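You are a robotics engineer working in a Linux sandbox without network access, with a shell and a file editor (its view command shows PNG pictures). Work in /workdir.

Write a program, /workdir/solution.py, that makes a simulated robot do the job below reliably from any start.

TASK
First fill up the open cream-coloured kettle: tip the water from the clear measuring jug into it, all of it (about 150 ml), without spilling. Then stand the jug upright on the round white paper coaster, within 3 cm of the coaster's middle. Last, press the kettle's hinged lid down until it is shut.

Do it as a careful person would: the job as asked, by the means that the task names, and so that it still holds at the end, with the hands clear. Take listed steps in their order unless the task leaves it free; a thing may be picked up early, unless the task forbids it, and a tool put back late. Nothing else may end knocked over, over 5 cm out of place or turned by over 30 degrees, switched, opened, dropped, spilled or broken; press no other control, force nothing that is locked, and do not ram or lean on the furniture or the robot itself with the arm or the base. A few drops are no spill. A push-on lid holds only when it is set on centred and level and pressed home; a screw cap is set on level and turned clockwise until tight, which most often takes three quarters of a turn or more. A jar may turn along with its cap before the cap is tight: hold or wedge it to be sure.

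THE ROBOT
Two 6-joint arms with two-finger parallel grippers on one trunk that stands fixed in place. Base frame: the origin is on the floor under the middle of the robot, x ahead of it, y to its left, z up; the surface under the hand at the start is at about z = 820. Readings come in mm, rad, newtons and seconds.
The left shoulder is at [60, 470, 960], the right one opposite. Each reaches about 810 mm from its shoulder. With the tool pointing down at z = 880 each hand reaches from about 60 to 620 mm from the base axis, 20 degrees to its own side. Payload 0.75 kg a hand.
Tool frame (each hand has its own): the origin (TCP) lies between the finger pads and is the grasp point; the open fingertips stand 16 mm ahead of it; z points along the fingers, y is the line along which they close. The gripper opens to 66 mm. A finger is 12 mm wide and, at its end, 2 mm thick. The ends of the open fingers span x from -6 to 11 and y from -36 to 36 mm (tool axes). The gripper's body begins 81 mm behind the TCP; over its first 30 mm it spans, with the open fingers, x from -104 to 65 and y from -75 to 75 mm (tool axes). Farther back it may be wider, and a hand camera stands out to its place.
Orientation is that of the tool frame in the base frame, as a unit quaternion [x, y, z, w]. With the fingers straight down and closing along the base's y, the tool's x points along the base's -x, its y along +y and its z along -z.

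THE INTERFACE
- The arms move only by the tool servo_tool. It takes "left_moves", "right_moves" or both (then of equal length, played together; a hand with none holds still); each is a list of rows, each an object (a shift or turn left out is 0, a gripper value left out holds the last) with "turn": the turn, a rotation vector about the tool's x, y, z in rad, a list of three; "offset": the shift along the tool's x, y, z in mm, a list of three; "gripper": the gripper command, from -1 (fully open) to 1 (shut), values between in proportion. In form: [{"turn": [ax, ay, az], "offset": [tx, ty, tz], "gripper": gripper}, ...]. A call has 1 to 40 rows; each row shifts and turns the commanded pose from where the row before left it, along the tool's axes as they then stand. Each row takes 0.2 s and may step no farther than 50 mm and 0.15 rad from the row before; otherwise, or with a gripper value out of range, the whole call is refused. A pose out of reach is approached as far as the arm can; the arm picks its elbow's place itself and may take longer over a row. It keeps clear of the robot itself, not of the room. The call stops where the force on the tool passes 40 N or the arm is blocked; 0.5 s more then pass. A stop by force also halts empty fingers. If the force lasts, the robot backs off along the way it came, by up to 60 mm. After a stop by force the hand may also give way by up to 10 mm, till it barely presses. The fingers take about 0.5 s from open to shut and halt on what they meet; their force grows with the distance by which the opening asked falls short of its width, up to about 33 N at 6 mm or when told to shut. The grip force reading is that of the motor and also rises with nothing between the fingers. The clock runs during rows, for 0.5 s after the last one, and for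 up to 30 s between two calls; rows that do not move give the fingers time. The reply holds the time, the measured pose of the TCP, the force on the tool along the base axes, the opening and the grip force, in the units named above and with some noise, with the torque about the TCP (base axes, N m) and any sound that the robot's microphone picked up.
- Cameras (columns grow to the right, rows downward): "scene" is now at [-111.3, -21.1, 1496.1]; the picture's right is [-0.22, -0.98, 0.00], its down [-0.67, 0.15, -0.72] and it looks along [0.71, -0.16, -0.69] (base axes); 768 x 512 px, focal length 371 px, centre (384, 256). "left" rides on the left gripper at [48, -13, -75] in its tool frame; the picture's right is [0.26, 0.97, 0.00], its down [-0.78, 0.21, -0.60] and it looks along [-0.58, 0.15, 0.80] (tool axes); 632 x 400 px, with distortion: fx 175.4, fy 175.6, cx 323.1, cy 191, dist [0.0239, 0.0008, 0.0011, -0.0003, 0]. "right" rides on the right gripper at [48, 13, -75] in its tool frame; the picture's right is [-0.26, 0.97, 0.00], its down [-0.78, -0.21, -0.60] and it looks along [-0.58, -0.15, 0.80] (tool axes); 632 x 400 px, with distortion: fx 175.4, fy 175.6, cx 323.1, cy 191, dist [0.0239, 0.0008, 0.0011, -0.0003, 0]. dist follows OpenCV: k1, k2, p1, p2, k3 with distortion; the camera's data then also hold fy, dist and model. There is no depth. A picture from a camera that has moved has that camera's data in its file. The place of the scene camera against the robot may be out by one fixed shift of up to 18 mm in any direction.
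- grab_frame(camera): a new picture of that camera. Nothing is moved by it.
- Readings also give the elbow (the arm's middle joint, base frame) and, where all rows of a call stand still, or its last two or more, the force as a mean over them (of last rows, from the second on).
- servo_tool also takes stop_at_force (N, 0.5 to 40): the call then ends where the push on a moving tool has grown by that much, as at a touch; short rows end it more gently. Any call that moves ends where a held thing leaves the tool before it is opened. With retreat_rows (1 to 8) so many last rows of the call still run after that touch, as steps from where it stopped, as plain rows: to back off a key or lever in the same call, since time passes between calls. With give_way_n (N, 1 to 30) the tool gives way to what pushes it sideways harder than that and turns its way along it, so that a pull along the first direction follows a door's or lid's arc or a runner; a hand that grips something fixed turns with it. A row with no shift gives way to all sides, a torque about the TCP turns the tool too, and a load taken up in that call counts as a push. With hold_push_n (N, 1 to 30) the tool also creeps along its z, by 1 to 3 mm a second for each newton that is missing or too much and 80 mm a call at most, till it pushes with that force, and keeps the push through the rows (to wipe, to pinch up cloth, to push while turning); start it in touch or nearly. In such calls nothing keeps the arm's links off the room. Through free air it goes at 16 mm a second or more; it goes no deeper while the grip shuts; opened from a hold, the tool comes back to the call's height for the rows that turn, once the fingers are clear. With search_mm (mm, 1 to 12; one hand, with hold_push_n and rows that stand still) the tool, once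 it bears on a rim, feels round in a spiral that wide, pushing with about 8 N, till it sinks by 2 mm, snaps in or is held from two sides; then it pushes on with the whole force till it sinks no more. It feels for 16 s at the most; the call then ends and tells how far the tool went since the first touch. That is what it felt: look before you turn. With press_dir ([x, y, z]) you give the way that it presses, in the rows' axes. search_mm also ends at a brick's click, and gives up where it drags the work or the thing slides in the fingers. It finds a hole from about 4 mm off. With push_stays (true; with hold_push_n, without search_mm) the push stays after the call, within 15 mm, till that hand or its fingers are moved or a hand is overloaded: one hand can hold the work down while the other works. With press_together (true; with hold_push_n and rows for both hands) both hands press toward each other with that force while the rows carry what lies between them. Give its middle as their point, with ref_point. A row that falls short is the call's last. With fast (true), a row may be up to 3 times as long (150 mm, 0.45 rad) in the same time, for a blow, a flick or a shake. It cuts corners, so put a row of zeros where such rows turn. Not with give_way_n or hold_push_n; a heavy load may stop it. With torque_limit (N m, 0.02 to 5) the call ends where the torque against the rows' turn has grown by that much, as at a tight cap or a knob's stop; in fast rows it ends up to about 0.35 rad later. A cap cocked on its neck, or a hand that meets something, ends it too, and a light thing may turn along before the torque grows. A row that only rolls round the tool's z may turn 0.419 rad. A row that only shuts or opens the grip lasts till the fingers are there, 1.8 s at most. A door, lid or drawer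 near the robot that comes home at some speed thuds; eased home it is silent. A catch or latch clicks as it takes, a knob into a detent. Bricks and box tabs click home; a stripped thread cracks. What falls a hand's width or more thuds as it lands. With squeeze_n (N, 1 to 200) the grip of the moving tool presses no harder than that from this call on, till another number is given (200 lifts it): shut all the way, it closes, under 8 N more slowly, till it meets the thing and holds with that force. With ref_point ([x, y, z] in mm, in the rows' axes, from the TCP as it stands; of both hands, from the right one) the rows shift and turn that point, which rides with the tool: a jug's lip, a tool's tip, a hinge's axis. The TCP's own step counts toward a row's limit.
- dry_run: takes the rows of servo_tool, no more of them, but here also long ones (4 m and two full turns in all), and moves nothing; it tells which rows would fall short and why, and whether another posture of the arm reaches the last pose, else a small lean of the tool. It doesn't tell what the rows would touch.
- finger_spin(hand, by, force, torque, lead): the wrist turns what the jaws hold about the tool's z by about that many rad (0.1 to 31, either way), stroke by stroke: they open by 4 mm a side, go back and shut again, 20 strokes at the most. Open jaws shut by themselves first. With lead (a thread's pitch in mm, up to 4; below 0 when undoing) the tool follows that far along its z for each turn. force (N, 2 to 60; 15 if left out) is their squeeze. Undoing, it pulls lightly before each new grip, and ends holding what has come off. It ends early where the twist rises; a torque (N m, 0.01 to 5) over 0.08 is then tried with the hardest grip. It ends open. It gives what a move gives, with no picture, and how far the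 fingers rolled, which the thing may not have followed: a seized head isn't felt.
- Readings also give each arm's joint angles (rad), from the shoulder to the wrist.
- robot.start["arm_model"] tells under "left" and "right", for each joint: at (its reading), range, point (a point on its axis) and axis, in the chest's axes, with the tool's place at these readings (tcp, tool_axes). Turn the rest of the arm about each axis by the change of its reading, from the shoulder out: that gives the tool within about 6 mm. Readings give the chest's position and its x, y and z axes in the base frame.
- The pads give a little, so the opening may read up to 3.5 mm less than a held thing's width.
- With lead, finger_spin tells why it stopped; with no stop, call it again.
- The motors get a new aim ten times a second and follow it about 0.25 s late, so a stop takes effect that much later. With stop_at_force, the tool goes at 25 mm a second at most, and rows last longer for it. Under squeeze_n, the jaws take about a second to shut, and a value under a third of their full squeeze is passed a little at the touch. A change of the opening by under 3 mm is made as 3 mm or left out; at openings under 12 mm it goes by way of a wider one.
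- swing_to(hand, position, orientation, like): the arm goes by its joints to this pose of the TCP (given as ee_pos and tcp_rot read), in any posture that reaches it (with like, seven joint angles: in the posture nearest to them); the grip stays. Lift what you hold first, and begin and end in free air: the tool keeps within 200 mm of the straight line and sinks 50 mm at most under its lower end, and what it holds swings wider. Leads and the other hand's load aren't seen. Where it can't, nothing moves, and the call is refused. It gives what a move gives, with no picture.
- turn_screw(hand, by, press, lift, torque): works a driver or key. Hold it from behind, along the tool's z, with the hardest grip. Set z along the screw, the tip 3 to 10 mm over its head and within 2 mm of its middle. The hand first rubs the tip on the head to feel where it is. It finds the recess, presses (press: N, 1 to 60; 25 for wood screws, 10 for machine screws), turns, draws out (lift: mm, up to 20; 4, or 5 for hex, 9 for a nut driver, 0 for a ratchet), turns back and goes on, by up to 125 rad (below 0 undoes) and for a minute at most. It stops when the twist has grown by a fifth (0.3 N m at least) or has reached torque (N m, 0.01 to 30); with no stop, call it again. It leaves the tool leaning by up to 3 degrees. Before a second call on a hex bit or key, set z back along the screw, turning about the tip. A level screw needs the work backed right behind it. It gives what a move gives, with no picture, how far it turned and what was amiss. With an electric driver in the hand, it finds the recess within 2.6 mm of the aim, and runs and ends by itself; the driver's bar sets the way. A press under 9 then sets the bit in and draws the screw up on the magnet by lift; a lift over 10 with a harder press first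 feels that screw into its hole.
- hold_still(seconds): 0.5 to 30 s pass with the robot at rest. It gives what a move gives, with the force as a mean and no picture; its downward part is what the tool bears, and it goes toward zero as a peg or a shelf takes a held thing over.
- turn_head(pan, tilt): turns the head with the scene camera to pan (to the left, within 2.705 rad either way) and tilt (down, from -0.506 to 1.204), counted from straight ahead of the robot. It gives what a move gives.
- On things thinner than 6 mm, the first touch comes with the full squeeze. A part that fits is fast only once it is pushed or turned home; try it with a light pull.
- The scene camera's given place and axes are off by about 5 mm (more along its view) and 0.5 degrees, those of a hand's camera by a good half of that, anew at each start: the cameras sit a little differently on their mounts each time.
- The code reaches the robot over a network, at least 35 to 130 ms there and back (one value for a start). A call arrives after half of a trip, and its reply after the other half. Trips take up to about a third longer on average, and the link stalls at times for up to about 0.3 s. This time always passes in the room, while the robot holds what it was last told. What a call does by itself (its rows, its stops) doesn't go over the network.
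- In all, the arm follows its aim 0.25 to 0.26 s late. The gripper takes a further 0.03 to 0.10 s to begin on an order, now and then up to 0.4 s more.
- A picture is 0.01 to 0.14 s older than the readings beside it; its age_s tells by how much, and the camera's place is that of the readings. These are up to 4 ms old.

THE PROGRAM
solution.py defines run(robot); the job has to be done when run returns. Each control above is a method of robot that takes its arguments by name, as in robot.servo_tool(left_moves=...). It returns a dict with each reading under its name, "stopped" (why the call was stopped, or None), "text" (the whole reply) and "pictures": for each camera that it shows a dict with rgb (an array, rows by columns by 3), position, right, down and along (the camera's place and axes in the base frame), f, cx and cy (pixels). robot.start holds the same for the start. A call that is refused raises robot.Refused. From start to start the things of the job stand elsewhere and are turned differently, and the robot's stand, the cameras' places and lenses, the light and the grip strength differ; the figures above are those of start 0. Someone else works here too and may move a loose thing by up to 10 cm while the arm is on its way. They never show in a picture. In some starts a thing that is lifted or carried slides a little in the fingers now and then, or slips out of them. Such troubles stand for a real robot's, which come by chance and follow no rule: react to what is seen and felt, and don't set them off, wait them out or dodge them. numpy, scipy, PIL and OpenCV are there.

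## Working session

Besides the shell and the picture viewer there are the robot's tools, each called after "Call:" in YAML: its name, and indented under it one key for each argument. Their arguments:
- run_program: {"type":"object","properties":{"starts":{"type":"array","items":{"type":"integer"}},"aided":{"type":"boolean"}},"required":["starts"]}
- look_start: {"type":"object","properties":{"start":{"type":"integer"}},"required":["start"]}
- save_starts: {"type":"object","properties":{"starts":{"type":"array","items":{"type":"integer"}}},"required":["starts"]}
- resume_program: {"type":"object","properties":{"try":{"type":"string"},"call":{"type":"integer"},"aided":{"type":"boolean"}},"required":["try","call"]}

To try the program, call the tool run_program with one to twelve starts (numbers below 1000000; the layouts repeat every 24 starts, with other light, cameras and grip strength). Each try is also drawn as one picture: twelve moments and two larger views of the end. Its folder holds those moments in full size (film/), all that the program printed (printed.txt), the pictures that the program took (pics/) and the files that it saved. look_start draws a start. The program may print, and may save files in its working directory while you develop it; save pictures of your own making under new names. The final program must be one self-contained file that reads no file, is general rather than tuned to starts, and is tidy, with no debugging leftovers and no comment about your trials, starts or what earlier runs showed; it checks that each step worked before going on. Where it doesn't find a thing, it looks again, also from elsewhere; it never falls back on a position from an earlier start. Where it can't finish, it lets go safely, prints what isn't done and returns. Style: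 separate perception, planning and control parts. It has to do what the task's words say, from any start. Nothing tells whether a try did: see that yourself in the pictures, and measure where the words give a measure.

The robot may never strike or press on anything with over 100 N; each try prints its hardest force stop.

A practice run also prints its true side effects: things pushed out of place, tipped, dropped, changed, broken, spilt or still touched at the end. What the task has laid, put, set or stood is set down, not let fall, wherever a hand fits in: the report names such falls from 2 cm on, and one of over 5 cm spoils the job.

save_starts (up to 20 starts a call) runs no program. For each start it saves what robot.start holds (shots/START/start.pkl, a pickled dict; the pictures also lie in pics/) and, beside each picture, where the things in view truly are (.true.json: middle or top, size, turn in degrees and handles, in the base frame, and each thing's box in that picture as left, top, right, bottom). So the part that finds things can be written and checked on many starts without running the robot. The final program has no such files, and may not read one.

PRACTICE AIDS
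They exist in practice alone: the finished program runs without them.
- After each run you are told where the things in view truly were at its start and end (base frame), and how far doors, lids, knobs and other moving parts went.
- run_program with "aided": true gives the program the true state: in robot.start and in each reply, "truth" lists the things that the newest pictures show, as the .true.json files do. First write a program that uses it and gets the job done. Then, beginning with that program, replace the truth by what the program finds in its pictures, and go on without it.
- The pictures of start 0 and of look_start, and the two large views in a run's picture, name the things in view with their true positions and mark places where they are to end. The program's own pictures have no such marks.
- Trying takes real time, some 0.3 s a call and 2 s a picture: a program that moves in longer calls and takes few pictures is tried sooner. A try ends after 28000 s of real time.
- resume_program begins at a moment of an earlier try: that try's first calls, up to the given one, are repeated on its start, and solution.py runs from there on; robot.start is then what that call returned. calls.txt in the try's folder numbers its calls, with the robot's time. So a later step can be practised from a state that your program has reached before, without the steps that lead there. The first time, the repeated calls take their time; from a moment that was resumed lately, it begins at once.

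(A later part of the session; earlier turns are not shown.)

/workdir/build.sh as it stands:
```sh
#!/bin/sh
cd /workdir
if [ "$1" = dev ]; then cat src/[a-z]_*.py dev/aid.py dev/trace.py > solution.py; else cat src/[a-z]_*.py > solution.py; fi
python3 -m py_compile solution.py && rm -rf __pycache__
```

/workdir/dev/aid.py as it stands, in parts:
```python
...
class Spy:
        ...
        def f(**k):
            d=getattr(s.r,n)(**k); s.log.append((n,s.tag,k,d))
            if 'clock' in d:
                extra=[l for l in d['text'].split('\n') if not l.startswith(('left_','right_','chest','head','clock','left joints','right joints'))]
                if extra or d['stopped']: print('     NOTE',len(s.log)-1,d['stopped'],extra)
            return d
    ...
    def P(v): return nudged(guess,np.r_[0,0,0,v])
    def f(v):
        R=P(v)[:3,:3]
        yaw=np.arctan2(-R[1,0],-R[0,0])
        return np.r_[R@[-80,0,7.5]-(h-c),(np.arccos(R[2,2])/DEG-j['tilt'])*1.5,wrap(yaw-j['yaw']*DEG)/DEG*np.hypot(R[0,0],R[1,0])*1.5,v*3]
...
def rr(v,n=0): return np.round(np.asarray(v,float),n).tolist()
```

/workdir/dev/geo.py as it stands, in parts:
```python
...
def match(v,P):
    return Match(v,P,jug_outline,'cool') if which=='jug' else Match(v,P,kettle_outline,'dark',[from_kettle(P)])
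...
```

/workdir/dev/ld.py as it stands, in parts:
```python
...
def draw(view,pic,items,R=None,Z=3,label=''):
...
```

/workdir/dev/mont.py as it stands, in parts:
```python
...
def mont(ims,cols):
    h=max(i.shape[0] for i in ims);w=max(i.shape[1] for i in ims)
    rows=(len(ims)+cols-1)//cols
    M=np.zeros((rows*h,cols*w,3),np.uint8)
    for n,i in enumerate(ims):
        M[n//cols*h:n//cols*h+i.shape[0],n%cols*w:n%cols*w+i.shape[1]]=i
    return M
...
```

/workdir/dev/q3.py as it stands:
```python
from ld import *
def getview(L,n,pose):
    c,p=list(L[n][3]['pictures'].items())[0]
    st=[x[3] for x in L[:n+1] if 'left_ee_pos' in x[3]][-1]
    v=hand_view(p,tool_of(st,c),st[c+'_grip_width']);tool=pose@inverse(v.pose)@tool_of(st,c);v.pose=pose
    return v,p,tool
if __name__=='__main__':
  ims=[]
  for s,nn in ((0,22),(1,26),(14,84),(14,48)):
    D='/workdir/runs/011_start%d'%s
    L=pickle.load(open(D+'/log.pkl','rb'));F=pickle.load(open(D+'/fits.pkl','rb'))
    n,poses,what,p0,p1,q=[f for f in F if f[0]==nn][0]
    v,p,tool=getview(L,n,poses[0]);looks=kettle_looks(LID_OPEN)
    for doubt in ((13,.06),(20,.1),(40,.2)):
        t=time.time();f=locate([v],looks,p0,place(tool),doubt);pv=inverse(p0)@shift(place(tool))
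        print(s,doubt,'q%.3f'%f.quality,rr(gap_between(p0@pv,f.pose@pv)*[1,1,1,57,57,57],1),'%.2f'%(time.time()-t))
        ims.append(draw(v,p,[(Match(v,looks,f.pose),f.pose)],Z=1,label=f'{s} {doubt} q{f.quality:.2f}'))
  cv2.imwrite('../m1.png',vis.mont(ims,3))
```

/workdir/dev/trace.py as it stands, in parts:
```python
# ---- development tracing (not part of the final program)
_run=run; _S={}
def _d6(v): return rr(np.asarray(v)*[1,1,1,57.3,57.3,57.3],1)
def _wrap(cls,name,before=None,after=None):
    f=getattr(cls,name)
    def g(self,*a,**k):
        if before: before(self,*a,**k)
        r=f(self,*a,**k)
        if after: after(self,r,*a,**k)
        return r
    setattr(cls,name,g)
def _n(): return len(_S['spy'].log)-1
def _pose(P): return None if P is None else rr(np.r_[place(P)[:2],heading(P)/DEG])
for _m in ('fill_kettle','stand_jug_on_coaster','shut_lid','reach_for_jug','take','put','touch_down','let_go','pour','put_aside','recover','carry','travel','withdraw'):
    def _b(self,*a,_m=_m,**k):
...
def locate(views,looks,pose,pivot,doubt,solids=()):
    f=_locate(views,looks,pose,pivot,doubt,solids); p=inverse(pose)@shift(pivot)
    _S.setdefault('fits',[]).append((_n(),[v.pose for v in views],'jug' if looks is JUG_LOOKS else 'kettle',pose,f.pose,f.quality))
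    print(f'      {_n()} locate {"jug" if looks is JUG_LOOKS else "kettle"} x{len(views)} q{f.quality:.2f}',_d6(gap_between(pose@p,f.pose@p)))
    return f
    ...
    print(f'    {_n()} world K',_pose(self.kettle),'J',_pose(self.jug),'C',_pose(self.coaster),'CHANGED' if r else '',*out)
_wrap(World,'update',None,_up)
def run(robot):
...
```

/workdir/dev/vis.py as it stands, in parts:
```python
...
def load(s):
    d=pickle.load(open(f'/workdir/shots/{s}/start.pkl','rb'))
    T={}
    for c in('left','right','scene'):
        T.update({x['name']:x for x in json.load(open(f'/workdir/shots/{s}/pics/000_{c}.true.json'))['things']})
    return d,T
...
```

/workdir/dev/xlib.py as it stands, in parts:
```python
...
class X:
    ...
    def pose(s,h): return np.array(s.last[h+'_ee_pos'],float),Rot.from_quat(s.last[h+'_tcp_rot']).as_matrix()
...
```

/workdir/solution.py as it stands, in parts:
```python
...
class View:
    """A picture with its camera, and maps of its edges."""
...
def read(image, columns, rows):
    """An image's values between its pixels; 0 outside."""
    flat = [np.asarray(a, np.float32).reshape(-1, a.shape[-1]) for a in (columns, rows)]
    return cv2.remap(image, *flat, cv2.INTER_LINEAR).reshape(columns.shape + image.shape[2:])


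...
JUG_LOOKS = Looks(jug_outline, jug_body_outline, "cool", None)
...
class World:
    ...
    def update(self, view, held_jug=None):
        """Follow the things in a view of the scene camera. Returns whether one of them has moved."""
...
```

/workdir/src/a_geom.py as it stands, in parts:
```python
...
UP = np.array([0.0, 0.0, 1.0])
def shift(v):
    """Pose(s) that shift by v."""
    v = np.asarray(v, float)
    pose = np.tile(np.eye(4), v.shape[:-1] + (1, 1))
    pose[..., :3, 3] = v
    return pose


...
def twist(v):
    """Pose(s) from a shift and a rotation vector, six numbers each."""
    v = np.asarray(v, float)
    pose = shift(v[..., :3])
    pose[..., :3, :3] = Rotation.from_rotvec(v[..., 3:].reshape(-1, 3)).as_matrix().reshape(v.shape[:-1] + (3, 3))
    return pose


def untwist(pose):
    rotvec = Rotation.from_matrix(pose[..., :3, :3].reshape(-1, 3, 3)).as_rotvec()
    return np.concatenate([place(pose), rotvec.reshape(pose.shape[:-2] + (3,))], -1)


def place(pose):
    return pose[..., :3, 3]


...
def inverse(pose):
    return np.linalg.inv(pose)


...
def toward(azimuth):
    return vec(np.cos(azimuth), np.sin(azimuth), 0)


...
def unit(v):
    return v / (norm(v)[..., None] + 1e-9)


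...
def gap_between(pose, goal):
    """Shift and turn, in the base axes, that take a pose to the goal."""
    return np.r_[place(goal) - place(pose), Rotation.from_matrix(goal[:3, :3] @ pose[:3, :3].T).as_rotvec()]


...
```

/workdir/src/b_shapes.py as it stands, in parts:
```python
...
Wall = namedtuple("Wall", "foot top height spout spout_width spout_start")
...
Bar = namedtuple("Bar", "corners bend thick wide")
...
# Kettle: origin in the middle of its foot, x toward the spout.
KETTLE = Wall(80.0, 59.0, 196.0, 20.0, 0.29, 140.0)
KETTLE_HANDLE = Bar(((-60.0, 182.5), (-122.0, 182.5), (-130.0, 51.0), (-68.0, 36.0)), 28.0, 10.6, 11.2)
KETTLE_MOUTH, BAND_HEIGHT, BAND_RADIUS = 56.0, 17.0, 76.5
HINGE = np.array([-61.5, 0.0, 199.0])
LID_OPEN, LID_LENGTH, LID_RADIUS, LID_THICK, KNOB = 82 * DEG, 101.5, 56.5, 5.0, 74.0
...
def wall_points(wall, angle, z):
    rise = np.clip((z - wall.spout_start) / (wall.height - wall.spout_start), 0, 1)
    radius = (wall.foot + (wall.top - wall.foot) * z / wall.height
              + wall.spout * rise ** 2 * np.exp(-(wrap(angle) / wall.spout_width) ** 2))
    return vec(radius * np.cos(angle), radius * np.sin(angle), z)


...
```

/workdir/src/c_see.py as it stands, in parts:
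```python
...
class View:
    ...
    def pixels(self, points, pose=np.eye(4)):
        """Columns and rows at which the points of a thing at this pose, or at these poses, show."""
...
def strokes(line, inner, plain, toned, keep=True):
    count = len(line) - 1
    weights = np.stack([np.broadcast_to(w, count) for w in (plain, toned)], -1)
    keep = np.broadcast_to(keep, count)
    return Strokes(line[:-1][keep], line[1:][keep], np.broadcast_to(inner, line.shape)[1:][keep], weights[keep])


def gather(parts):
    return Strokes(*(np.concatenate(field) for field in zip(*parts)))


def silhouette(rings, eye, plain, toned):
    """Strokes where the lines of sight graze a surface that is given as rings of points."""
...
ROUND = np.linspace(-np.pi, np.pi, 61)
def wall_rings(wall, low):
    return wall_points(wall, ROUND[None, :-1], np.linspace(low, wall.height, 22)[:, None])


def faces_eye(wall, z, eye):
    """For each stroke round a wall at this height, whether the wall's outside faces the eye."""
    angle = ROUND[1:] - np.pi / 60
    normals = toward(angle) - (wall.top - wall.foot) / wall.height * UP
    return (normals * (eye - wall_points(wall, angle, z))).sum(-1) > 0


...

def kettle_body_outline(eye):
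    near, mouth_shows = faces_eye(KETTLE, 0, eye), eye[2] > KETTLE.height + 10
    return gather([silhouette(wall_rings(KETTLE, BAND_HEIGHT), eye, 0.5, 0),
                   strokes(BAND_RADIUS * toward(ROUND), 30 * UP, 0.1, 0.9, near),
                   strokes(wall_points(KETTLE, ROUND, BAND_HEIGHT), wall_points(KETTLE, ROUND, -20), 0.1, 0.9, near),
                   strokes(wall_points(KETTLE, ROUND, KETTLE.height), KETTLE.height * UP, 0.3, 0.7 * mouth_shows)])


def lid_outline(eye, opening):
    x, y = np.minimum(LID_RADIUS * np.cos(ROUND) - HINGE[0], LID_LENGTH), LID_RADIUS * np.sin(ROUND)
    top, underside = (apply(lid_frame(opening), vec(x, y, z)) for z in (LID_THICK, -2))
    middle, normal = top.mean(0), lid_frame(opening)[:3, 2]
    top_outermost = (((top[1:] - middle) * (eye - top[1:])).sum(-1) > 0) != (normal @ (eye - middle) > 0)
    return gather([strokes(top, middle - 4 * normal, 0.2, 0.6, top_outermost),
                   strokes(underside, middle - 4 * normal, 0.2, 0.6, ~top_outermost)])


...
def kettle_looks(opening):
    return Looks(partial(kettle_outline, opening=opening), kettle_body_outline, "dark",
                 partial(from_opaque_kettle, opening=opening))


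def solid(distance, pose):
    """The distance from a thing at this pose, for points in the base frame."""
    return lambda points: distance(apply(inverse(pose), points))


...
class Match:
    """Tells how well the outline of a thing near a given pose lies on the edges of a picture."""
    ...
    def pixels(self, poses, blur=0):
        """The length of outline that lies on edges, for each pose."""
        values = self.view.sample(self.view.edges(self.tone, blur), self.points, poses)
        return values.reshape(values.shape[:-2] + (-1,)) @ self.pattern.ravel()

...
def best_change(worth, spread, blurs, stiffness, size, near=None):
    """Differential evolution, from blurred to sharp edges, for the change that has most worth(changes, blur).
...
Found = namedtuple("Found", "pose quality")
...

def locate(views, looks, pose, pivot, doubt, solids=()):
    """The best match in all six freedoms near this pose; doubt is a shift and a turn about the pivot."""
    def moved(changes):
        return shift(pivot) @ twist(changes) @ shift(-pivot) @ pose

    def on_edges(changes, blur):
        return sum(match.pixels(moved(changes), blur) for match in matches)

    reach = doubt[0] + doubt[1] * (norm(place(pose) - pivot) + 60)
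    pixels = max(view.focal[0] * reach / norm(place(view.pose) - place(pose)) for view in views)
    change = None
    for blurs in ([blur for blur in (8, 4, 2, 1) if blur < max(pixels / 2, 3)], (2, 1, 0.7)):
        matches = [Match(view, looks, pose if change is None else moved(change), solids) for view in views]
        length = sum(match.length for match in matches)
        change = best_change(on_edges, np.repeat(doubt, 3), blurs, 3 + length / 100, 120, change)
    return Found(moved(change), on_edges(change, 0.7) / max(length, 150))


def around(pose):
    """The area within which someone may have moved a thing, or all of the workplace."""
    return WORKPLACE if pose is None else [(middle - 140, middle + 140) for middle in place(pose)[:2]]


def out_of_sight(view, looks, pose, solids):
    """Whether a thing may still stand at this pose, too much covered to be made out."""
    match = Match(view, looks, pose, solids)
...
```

View /workdir/m1.png

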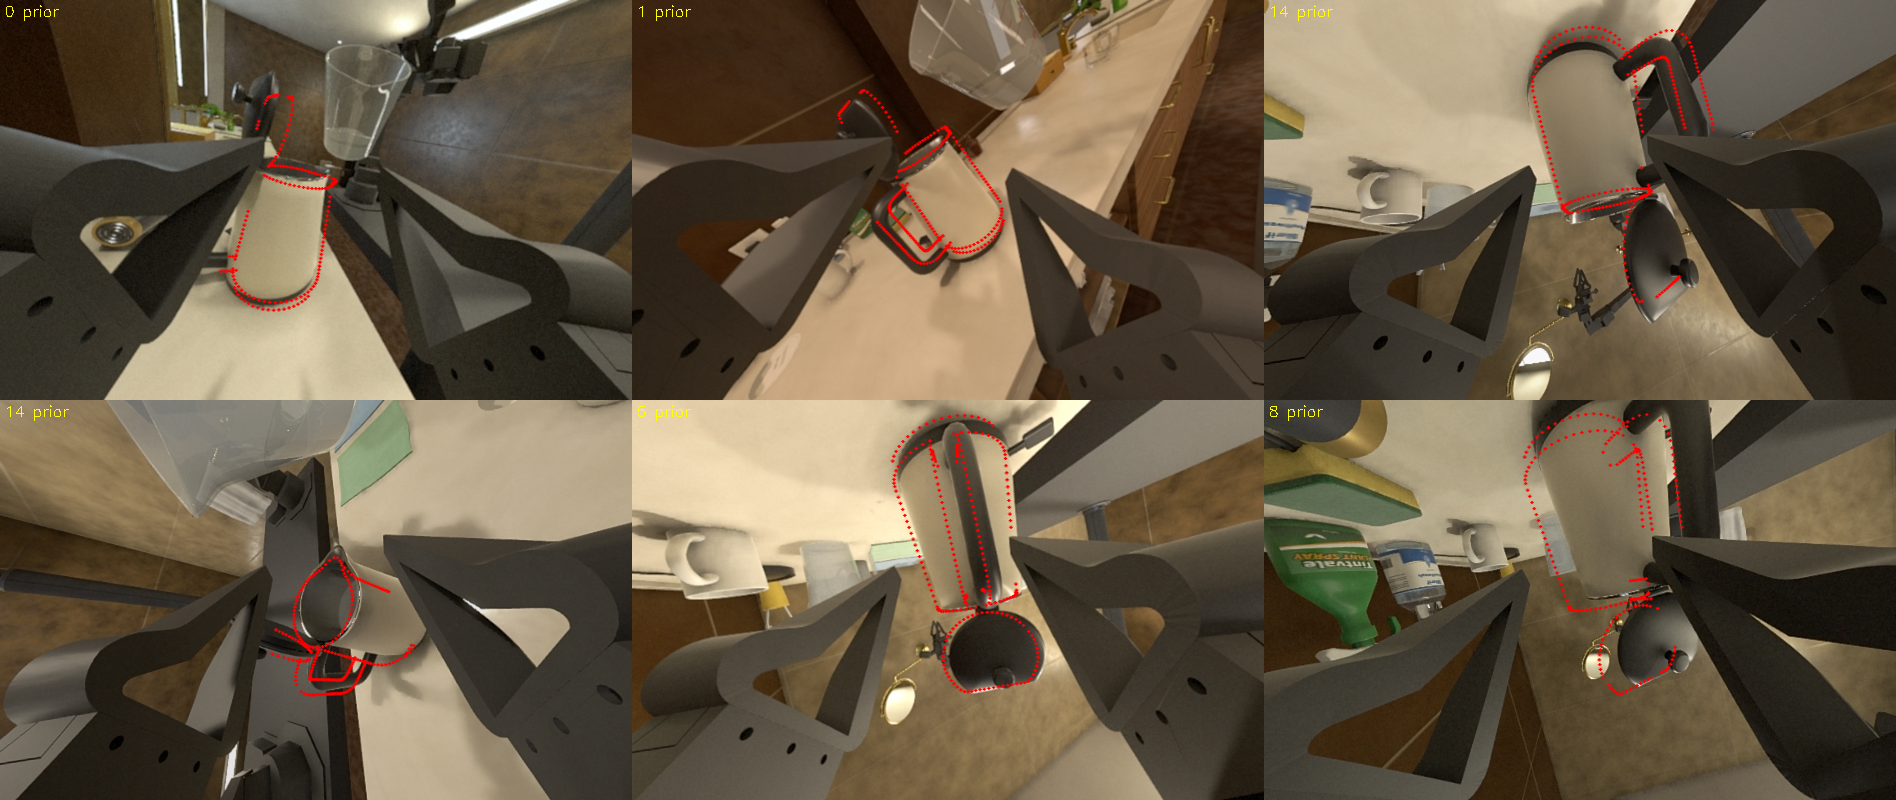

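```bash
cd /workdir/dev && cat > q5.py <<'EOF'
from q3 import *
ims=[]
for s,nn in ((0,22),(1,26),(9,56),(3,21),(5,61),(8,84),(8,49),(5,23)):
    D='/workdir/runs/011_start%d'%s
    L=pickle.load(open(D+'/log.pkl','rb'));F=pickle.load(open(D+'/fits.pkl','rb'))
    n,poses,what,p0,p1,q=[f for f in F if f[0]==nn][0]
    v,p,tool=getview(L,n,poses[0])
    for z,r in ((196,None),(8,78)):
        pts=wall_points(KETTLE,ROUND[::2],196) if r is None else np.concatenate([BAND_RADIUS*toward(ROUND[::2]),wall_points(KETTLE,ROUND[::2],BAND_HEIGHT)])
        M=type('M',(),{'points':pts})
        ims.append(draw(v,p,[(M,p1)],R=55,Z=4,label=f'{s} {nn}'))
cv2.imwrite('../m1.png',vis.mont(ims,4))
EOF
python3 q5.py
```

```text
(no output)
```

View /workdir/m1.png

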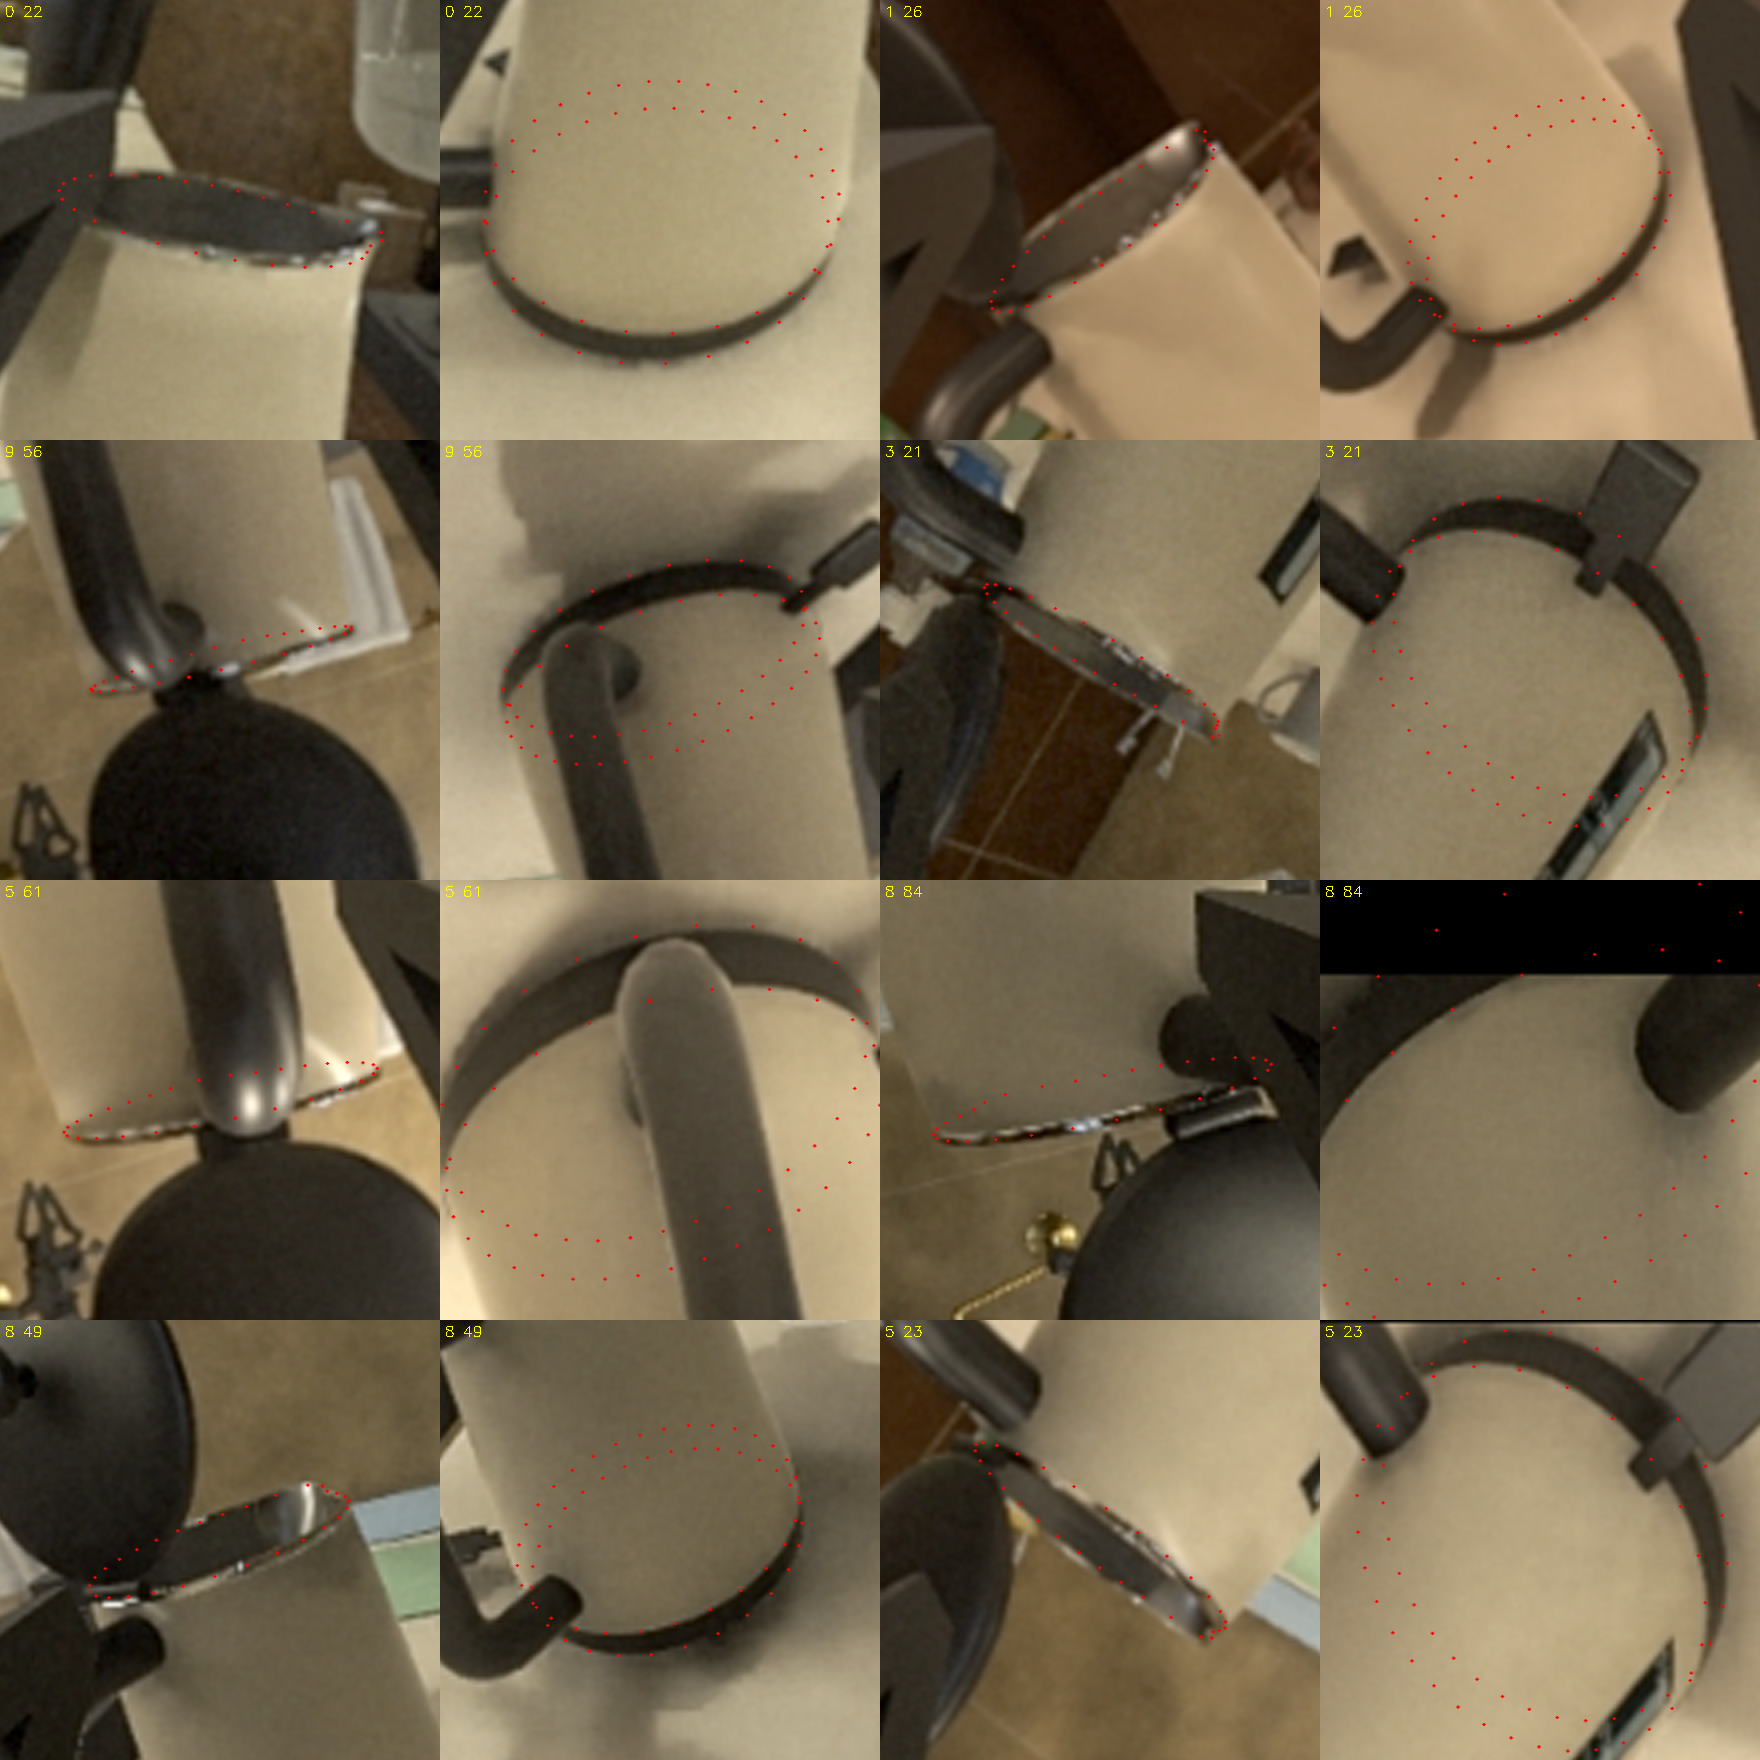

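```bash
cd /workdir/dev && python3 - <<'EOF'
s=open('trace.py').read()
s=s.replace("_run=run; _S={}\n","""_run=run; _S={}
import builtins
def print(*a):
    if 'out' not in _S: _S['out']=open('trace.txt','w')
    builtins.print(*a,file=_S['out'],flush=True)
    if not str(a[0]).startswith((' ','[')): builtins.print(*a)
_vi=View.__init__
def _vinit(self,picture):
    _vi(self,picture)
    self.src=next(((i,c) for i in range(len(_S['spy'].log)-1,-1,-1) for c,p in (_S['spy'].log[i][3].get('pictures') or {}).items() if p is picture),None)
View.__init__=_vinit
def _pv(v): return (v.src,v.pose.copy(),np.packbits(v.clear))
""")
s=s.replace("""    _S.setdefault('fits',[]).append((_n(),[v.pose for v in views],'jug' if looks is JUG_LOOKS else 'kettle',pose,f.pose,f.quality))
""","""    w=_S['job'].world
    _S.setdefault('fits',[]).append(dict(n=_n(),tag=_S['spy'].tag,views=[_pv(v) for v in views],what='jug' if looks is JUG_LOOKS else 'kettle',pose=pose,pivot=pivot,doubt=doubt,solids=len(solids),kettle=w.kettle,opening=w.opening,found=f.pose,q=f.quality))
""")
s=s.replace("_wrap(World,'update',None,_up)","""def _bu(self,view,held_jug=None,*a,**k):
    _S.setdefault('fits',[]).append(dict(n=_n(),tag=_S['spy'].tag,what='world',views=[_pv(view)],held=held_jug,state=dict(self.__dict__)))
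_wrap(World,'update',_bu,_up)
_wrap(Job,'__init__',lambda self,*a:_S.update(job=self))""")
open('trace.py','w').write(s)
EOF
cat > replay.py <<'EOF'
import sys,pickle,os,glob
src=open('/workdir/solution.py').read()
for D in sys.argv[1:]:
    D=os.path.abspath(D);L=pickle.load(open(D+'/log.pkl','rb'))
    class R:
        start=L[0][3];i=0
        class Refused(Exception): pass
        def __getattr__(s,n):
            def f(**k):
                s.i+=1;assert L[s.i][0]==n,(s.i,n,L[s.i][0]);return L[s.i][3]
            return f
    os.chdir(D);g={'__name__':'sol'};exec(src,g);g['Spy'].save=lambda s:None;g['run'](R());os.chdir('/workdir')
EOF
cd /workdir && ./build.sh dev && export OMP_NUM_THREADS=1 OPENBLAS_NUM_THREADS=1 && time ( python3 dev/replay.py runs/011_start{0,1,3,5} & python3 dev/replay.py runs/011_start{8,9,12,14}; wait )
```

```text
Done: fill the kettle
Done: stand the jug on the coaster
Done: shut the lid
Done: fill the kettle
Done: stand the jug on the coaster
Done: shut the lid
Done: fill the kettle
Done: stand the jug on the coaster
Not done: shut the lid
Done: fill the kettle
Done: stand the jug on the coaster
Done: shut the lid
Done: fill the kettle
Done: stand the jug on the coaster
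Done: shut the lid
Done: fill the kettle
Done: stand the jug on the coaster
Done: shut the lid
Done: fill the kettle
Done: stand the jug on the coaster
Done: shut the lid
Done: fill the kettle
Done: stand the jug on the coaster
Done: shut the lid
real	1m5.551s
user	2m2.033s
sys	0m3.351s
```

```bash
cd /workdir/dev && cat > bench.py <<'EOF'
from ld import *
def cases(pattern,what=None):
    for D in sorted(glob.glob('/workdir/runs/'+pattern)):
        L=pickle.load(open(D+'/log.pkl','rb'));F=pickle.load(open(D+'/fits.pkl','rb'))
        for f in F:
            if what and f['what'] not in what: continue
            f=dict(f);f['run']=D.split('/')[-1];f['pics']=[L[s[0]][3]['pictures'][s[1]] for s,_,_ in f['views']];T={}
            for x in L[:f['n']+1]: T.update({t['name']:t for t in x[3].get('truth') or []})
            f['T']=T;yield f
def views_of(f):
    out=[]
    for p,(s,pose,clear) in zip(f['pics'],f['views']):
        v=View(p);v.pose=pose.copy();v.clear=np.unpackbits(clear)[:v.clear.size].reshape(v.clear.shape).copy();out.append(v)
    return out
def args_of(f):
    looks=JUG_LOOKS if f['what']=='jug' else kettle_looks(f['opening'])
    return looks,f['pose'],f['pivot'],f['doubt'],[solid(kettle_looks(f['opening']).opaque,f['kettle'])]*f['solids']
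def d6(f,P,Q=None):
    pv=inverse(f['pose'])@shift(f['pivot']);return gap_between((f['pose'] if Q is None else Q)@pv,P@pv)*[1,1,1,57.3,57.3,57.3]
EOF
cat > b1.py <<'EOF'
from bench import *
import bench
def value(views,looks,pose,pivot,doubt,solids,P):
    ms=[Match(v,looks,P,solids) for v in views];L=sum(m.length for m in ms)
    ch=untwist(shift(-pivot)@P@inverse(pose)@shift(pivot))/np.repeat(doubt,3)
    return (sum(m.pixels(P,0.7) for m in ms)-(3+L/100)*(ch**2).sum())/L
def locate2(views,looks,pose,pivot,doubt,solids,first,seed):
    def moved(changes): return shift(pivot) @ twist(changes) @ shift(-pivot) @ pose
    def on_edges(changes, blur): return sum(match.pixels(moved(changes), blur) for match in matches)
    change=None
    o=np.random.default_rng;np.random.default_rng=lambda _:o(seed)
    for blurs in (first,(2,1,0.7)):
        matches = [Match(view, looks, pose if change is None else moved(change), solids) for view in views]
        length = sum(match.length for match in matches)
        change = best_change(on_edges, np.repeat(doubt, 3), blurs, 3 + length / 100, 120, change)
    np.random.default_rng=o
    return moved(change)
V=[((8,4,2,1),1),((4,2,1),1),((4,2,1),2),((2,1),1),((2,1),2),((3,1.5),3)]
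for f in cases(sys.argv[1],('jug','kettle')):
    vs=views_of(f);a=args_of(f)
    Ps=[f['found']]+[locate2(vs,*a,*v) for v in V]
    val=np.array([value(vs,*a,P) for P in Ps]);b=val.argmax()
    if val[b]-val.min()>0.03: print(f['run'],f['n'],f['tag'],f['what'],len(vs),f['doubt'][0],rr(val,2),'orig-best',rr(d6(f,Ps[0],Ps[b])),flush=True)
EOF
export OMP_NUM_THREADS=1 OPENBLAS_NUM_THREADS=1; time (python3 b1.py '011_start[0-5]' > o1.txt & python3 b1.py '011_start[89]' > o2.txt; python3 b1.py '011_start1?' >> o2.txt; wait); cat o1.txt o2.txt
```

```text
011_start0 68 take jug 1 5.0 [0.49, 0.43, 0.49, 0.5, 0.49, 0.49, 0.49] orig-best [3.0, 1.0, 1.0, 0.0, -0.0, 1.0]
011_start1 22 carry jug 1 5.0 [0.63, 0.63, 0.63, 0.61, 0.61, 0.66, 0.63] orig-best [2.0, 1.0, 1.0, -1.0, 0.0, 1.0]
011_start3 12 take jug 1 5.0 [0.5, 0.5, 0.49, 0.5, 0.51, 0.51, 0.46] orig-best [0.0, 0.0, 0.0, -0.0, 0.0, -0.0]
011_start3 14 take jug 1 5.0 [0.49, 0.46, 0.51, 0.51, 0.51, 0.51, 0.51] orig-best [0.0, -0.0, 0.0, 0.0, 0.0, 0.0]
011_start5 14 take jug 1 5.0 [0.46, 0.46, 0.46, 0.46, 0.47, 0.47, 0.52] orig-best [3.0, 1.0, 3.0, -1.0, 0.0, 1.0]
011_start5 16 take jug 1 5.0 [0.48, 0.46, 0.49, 0.42, 0.46, 0.46, 0.46] orig-best [0.0, 0.0, -0.0, 0.0, -1.0, 0.0]
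011_start5 19 carry jug 1 5.0 [0.36, 0.36, 0.36, 0.36, 0.35, 0.38, 0.38] orig-best [3.0, 1.0, 3.0, -1.0, 1.0, -1.0]
011_start8 21 carry jug 1 5.0 [0.53, 0.52, 0.52, 0.52, 0.55, 0.54, 0.52] orig-best [1.0, 2.0, 0.0, -1.0, 0.0, 1.0]
011_start8 38 take jug 1 4.0 [0.32, 0.29, 0.29, 0.32, 0.29, 0.29, 0.29] orig-best [0.0, 0.0, 0.0, 0.0, 0.0, 0.0]
011_start12 32 take jug 1 4.0 [0.58, 0.61, 0.58, 0.58, 0.58, 0.58, 0.58] orig-best [1.0, -0.0, -1.0, 2.0, 0.0, 0.0]
011_start14 28 reach_for_jug jug 1 13.0 [0.38, 0.29, 0.37, 0.37, 0.37, 0.37, 0.37] orig-best [0.0, 0.0, 0.0, 0.0, 0.0, 0.0]
011_start14 38 take jug 1 5.0 [0.58, 0.58, 0.52, 0.53, 0.53, 0.53, 0.53] orig-best [0.0, 0.0, 0.0, 0.0, 0.0, 0.0]
011_start14 48 carry jug 2 13.0 [0.34, 0.34, 0.49, 0.34, 0.49, 0.49, 0.49] orig-best [-3.0, -2.0, 4.0, -3.0, -2.0, -4.0]
011_start14 60 carry jug 2 6.0 [0.55, 0.56, 0.55, 0.55, 0.55, 0.55, 0.52] orig-best [0.0, -0.0, 0.0, -0.0, -0.0, 0.0]
011_start14 84 shut_lid kettle 1 13.0 [0.24, 0.24, 0.53, 0.52, 0.53, 0.53, 0.53] orig-best [-12.0, 27.0, -19.0, -4.0, 0.0, -3.0]
real	0m58.543s
user	1m48.689s
sys	0m1.081s
```

```bash
cd /workdir && python3 - <<'EOF'
s=open('src/c_see.py').read()
old=s[s.index("def locate("):s.index("def around(")]
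new='''def locate(views, looks, pose, pivot, doubt, solids=()):
    """The best match in all six freedoms near this pose; doubt is a shift and a turn about the pivot."""
    spread = np.repeat(doubt, 3)

    def moved(changes):
        return shift(pivot) @ twist(changes) @ shift(-pivot) @ pose

    def improved(change, blurs):
        matches = [Match(view, looks, pose if change is None else moved(change), solids) for view in views]
        length = sum(match.length for match in matches)
        stiffness = 3 + length / 100

        def on_edges(changes, blur):
            return sum(match.pixels(moved(changes), blur) for match in matches)

        change = best_change(on_edges, spread, blurs, stiffness, 120, change)
        pixels = on_edges(change, blurs[-1])
        return change, pixels / max(length, 150), pixels - stiffness * ((change / spread) ** 2).sum()

    fits = [improved(improved(None, blurs)[0], (2, 1, 0.7)) for blurs in ((6, 3, 1.5), (3.5, 2, 1), (2, 1))]
    change, quality, _ = max(fits, key=lambda fit: fit[2])
    return Found(moved(change), quality)


'''
s=s.replace(old,new)
old=s[s.index("def kettle_body_outline"):s.index("def lid_outline")]
new='''def kettle_body_outline(eye):
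    near, mouth_shows = faces_eye(KETTLE, 0, eye), eye[2] > KETTLE.height + 10
    bead = wall_points(KETTLE, ROUND, KETTLE.height) - BEAD * (toward(ROUND) @ unit(eye - KETTLE.height * UP))[:, None] * UP
    return gather([silhouette(wall_rings(KETTLE, BAND_HEIGHT), eye, 0.5, 0),
                   strokes(BAND_RADIUS * toward(ROUND), 30 * UP, 0.1, 0.9, near),
                   strokes(wall_points(KETTLE, ROUND, BAND_HEIGHT), wall_points(KETTLE, ROUND, -20), 0.1, 0.9, near),
                   strokes(bead, KETTLE.height * UP, 0.3, 0.7 * mouth_shows)])


'''
s=s.replace(old,new)
open('src/c_see.py','w').write(s)
s=open('src/b_shapes.py').read()
s=s.replace("KETTLE_MOUTH, BAND_HEIGHT, BAND_RADIUS = 56.0, 17.0, 76.5","KETTLE_MOUTH, BEAD, BAND_HEIGHT, BAND_RADIUS = 56.0, 2.0, 17.0, 76.5").replace("Wall(80.0, 59.0, 196.0,","Wall(80.0, 59.0, 197.0,")
open('src/b_shapes.py','w').write(s)
EOF
cd dev && cat > b2.py <<'EOF'
from bench import *
import bench,ld
G=ld.__dict__
P=dict(foot=80,top=59,h=197,spout=20,sw=.29,ss=140,bead=2,bh=17,br=76.5,hx=-61.5,ll=101.5,lr=56.5,lt=5,c1x=-122,c1z=182.5,c2x=-130,c2z=51,c3z=36,bend=28,thick=10.6,wide=11.2)
STEP=dict(sw=.02,ss=5,bend=2)
def setp(p):
    G.update(KETTLE=Wall(p['foot'],p['top'],p['h'],p['spout'],p['sw'],p['ss']),BEAD=p['bead'],BAND_HEIGHT=p['bh'],BAND_RADIUS=p['br'],HINGE=np.array([p['hx'],0,199.]),LID_LENGTH=p['ll'],LID_RADIUS=p['lr'],LID_THICK=p['lt'],
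      KETTLE_HANDLE=Bar(((-60,p['c1z']),(p['c1x'],p['c1z']),(p['c2x'],p['c2z']),(-68,p['c3z'])),p['bend'],p['thick'],p['wide']))
C=[];last=None
for f in cases('011_*',('kettle',)):
    key=(f['run'],f['tag']=='shut_lid')
    if key!=last: C.append([views_of(f),f,f['pose']])
    last=key
def refit(doubt):
    for c in C:
        r=locate(c[0],kettle_looks(LID_OPEN),c[2],place(c[2])+[0,0,130],doubt);c[2]=r.pose
def total(): return np.mean([Match(c[0][0],kettle_looks(LID_OPEN),c[2]).quality(c[2],0.7) for c in C])
setp(P)
for c in C: c[2]=locate(c[0],*args_of(c[1])).pose
for it in range(5):
    refit((6,.06));best=total();print(it,'%.4f'%best,flush=True)
    for k in P:
        for d in (1,-1):
            while True:
                q=dict(P);q[k]+=d*STEP.get(k,0.5);setp(q);t=total()
                if t>best+2e-4: best,P=t,q
                else: break
    setp(P);print(' %.4f'%best,{k:round(v,2) for k,v in P.items()},flush=True)
ims=[draw(c[0][0],c[1]['pics'][0],[(Match(c[0][0],kettle_looks(LID_OPEN),c[2]),c[2])],R=120,Z=2,label=c[1]['run']) for c in C]
cv2.imwrite('../m1.png',vis.mont(ims,4))
EOF
export OMP_NUM_THREADS=1 OPENBLAS_NUM_THREADS=1; time python3 b2.py
```

```text
0 0.6331
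 0.6412 {'foot': 80.5, 'top': 59, 'h': 197, 'spout': 20, 'sw': 0.29, 'ss': 140, 'bead': 1.5, 'bh': 17, 'br': 76.0, 'hx': -61.5, 'll': 101.5, 'lr': 56.5, 'lt': 5, 'c1x': -122, 'c1z': 182.5, 'c2x': -130, 'c2z': 51.5, 'c3z': 36, 'bend': 28, 'thick': 10.6, 'wide': 10.7}
1 0.6459
 0.6502 {'foot': 80.5, 'top': 59, 'h': 197, 'spout': 20, 'sw': 0.29, 'ss': 140, 'bead': 1.0, 'bh': 16.5, 'br': 76.0, 'hx': -61.5, 'll': 101.0, 'lr': 56.5, 'lt': 5, 'c1x': -122.5, 'c1z': 182.5, 'c2x': -129.5, 'c2z': 51.5, 'c3z': 36, 'bend': 28, 'thick': 10.6, 'wide': 10.7}
2 0.6544
 0.6577 {'foot': 80.5, 'top': 59.5, 'h': 197, 'spout': 19.5, 'sw': 0.27, 'ss': 140, 'bead': 0.5, 'bh': 16.5, 'br': 76.0, 'hx': -61.5, 'll': 100.5, 'lr': 56.5, 'lt': 5, 'c1x': -122.5, 'c1z': 182.5, 'c2x': -129.5, 'c2z': 51.5, 'c3z': 36, 'bend': 28, 'thick': 10.6, 'wide': 10.7}
3 0.6587
 0.6587 {'foot': 80.5, 'top': 59.5, 'h': 197, 'spout': 19.5, 'sw': 0.27, 'ss': 140, 'bead': 0.5, 'bh': 16.5, 'br': 76.0, 'hx': -61.5, 'll': 100.5, 'lr': 56.5, 'lt': 5, 'c1x': -122.5, 'c1z': 182.5, 'c2x': -129.5, 'c2z': 51.5, 'c3z': 36, 'bend': 28, 'thick': 10.6, 'wide': 10.7}
4 0.6585
 0.6598 {'foot': 80.5, 'top': 60.0, 'h': 197, 'spout': 19.5, 'sw': 0.27, 'ss': 140, 'bead': 0.0, 'bh': 16.5, 'br': 76.0, 'hx': -61.5, 'll': 100.5, 'lr': 56.5, 'lt': 5, 'c1x': -122.5, 'c1z': 182.5, 'c2x': -129.5, 'c2z': 51.5, 'c3z': 35.5, 'bend': 28, 'thick': 10.6, 'wide': 10.7}
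real	0m32.811s
user	0m33.172s
sys	0m0.380s
```

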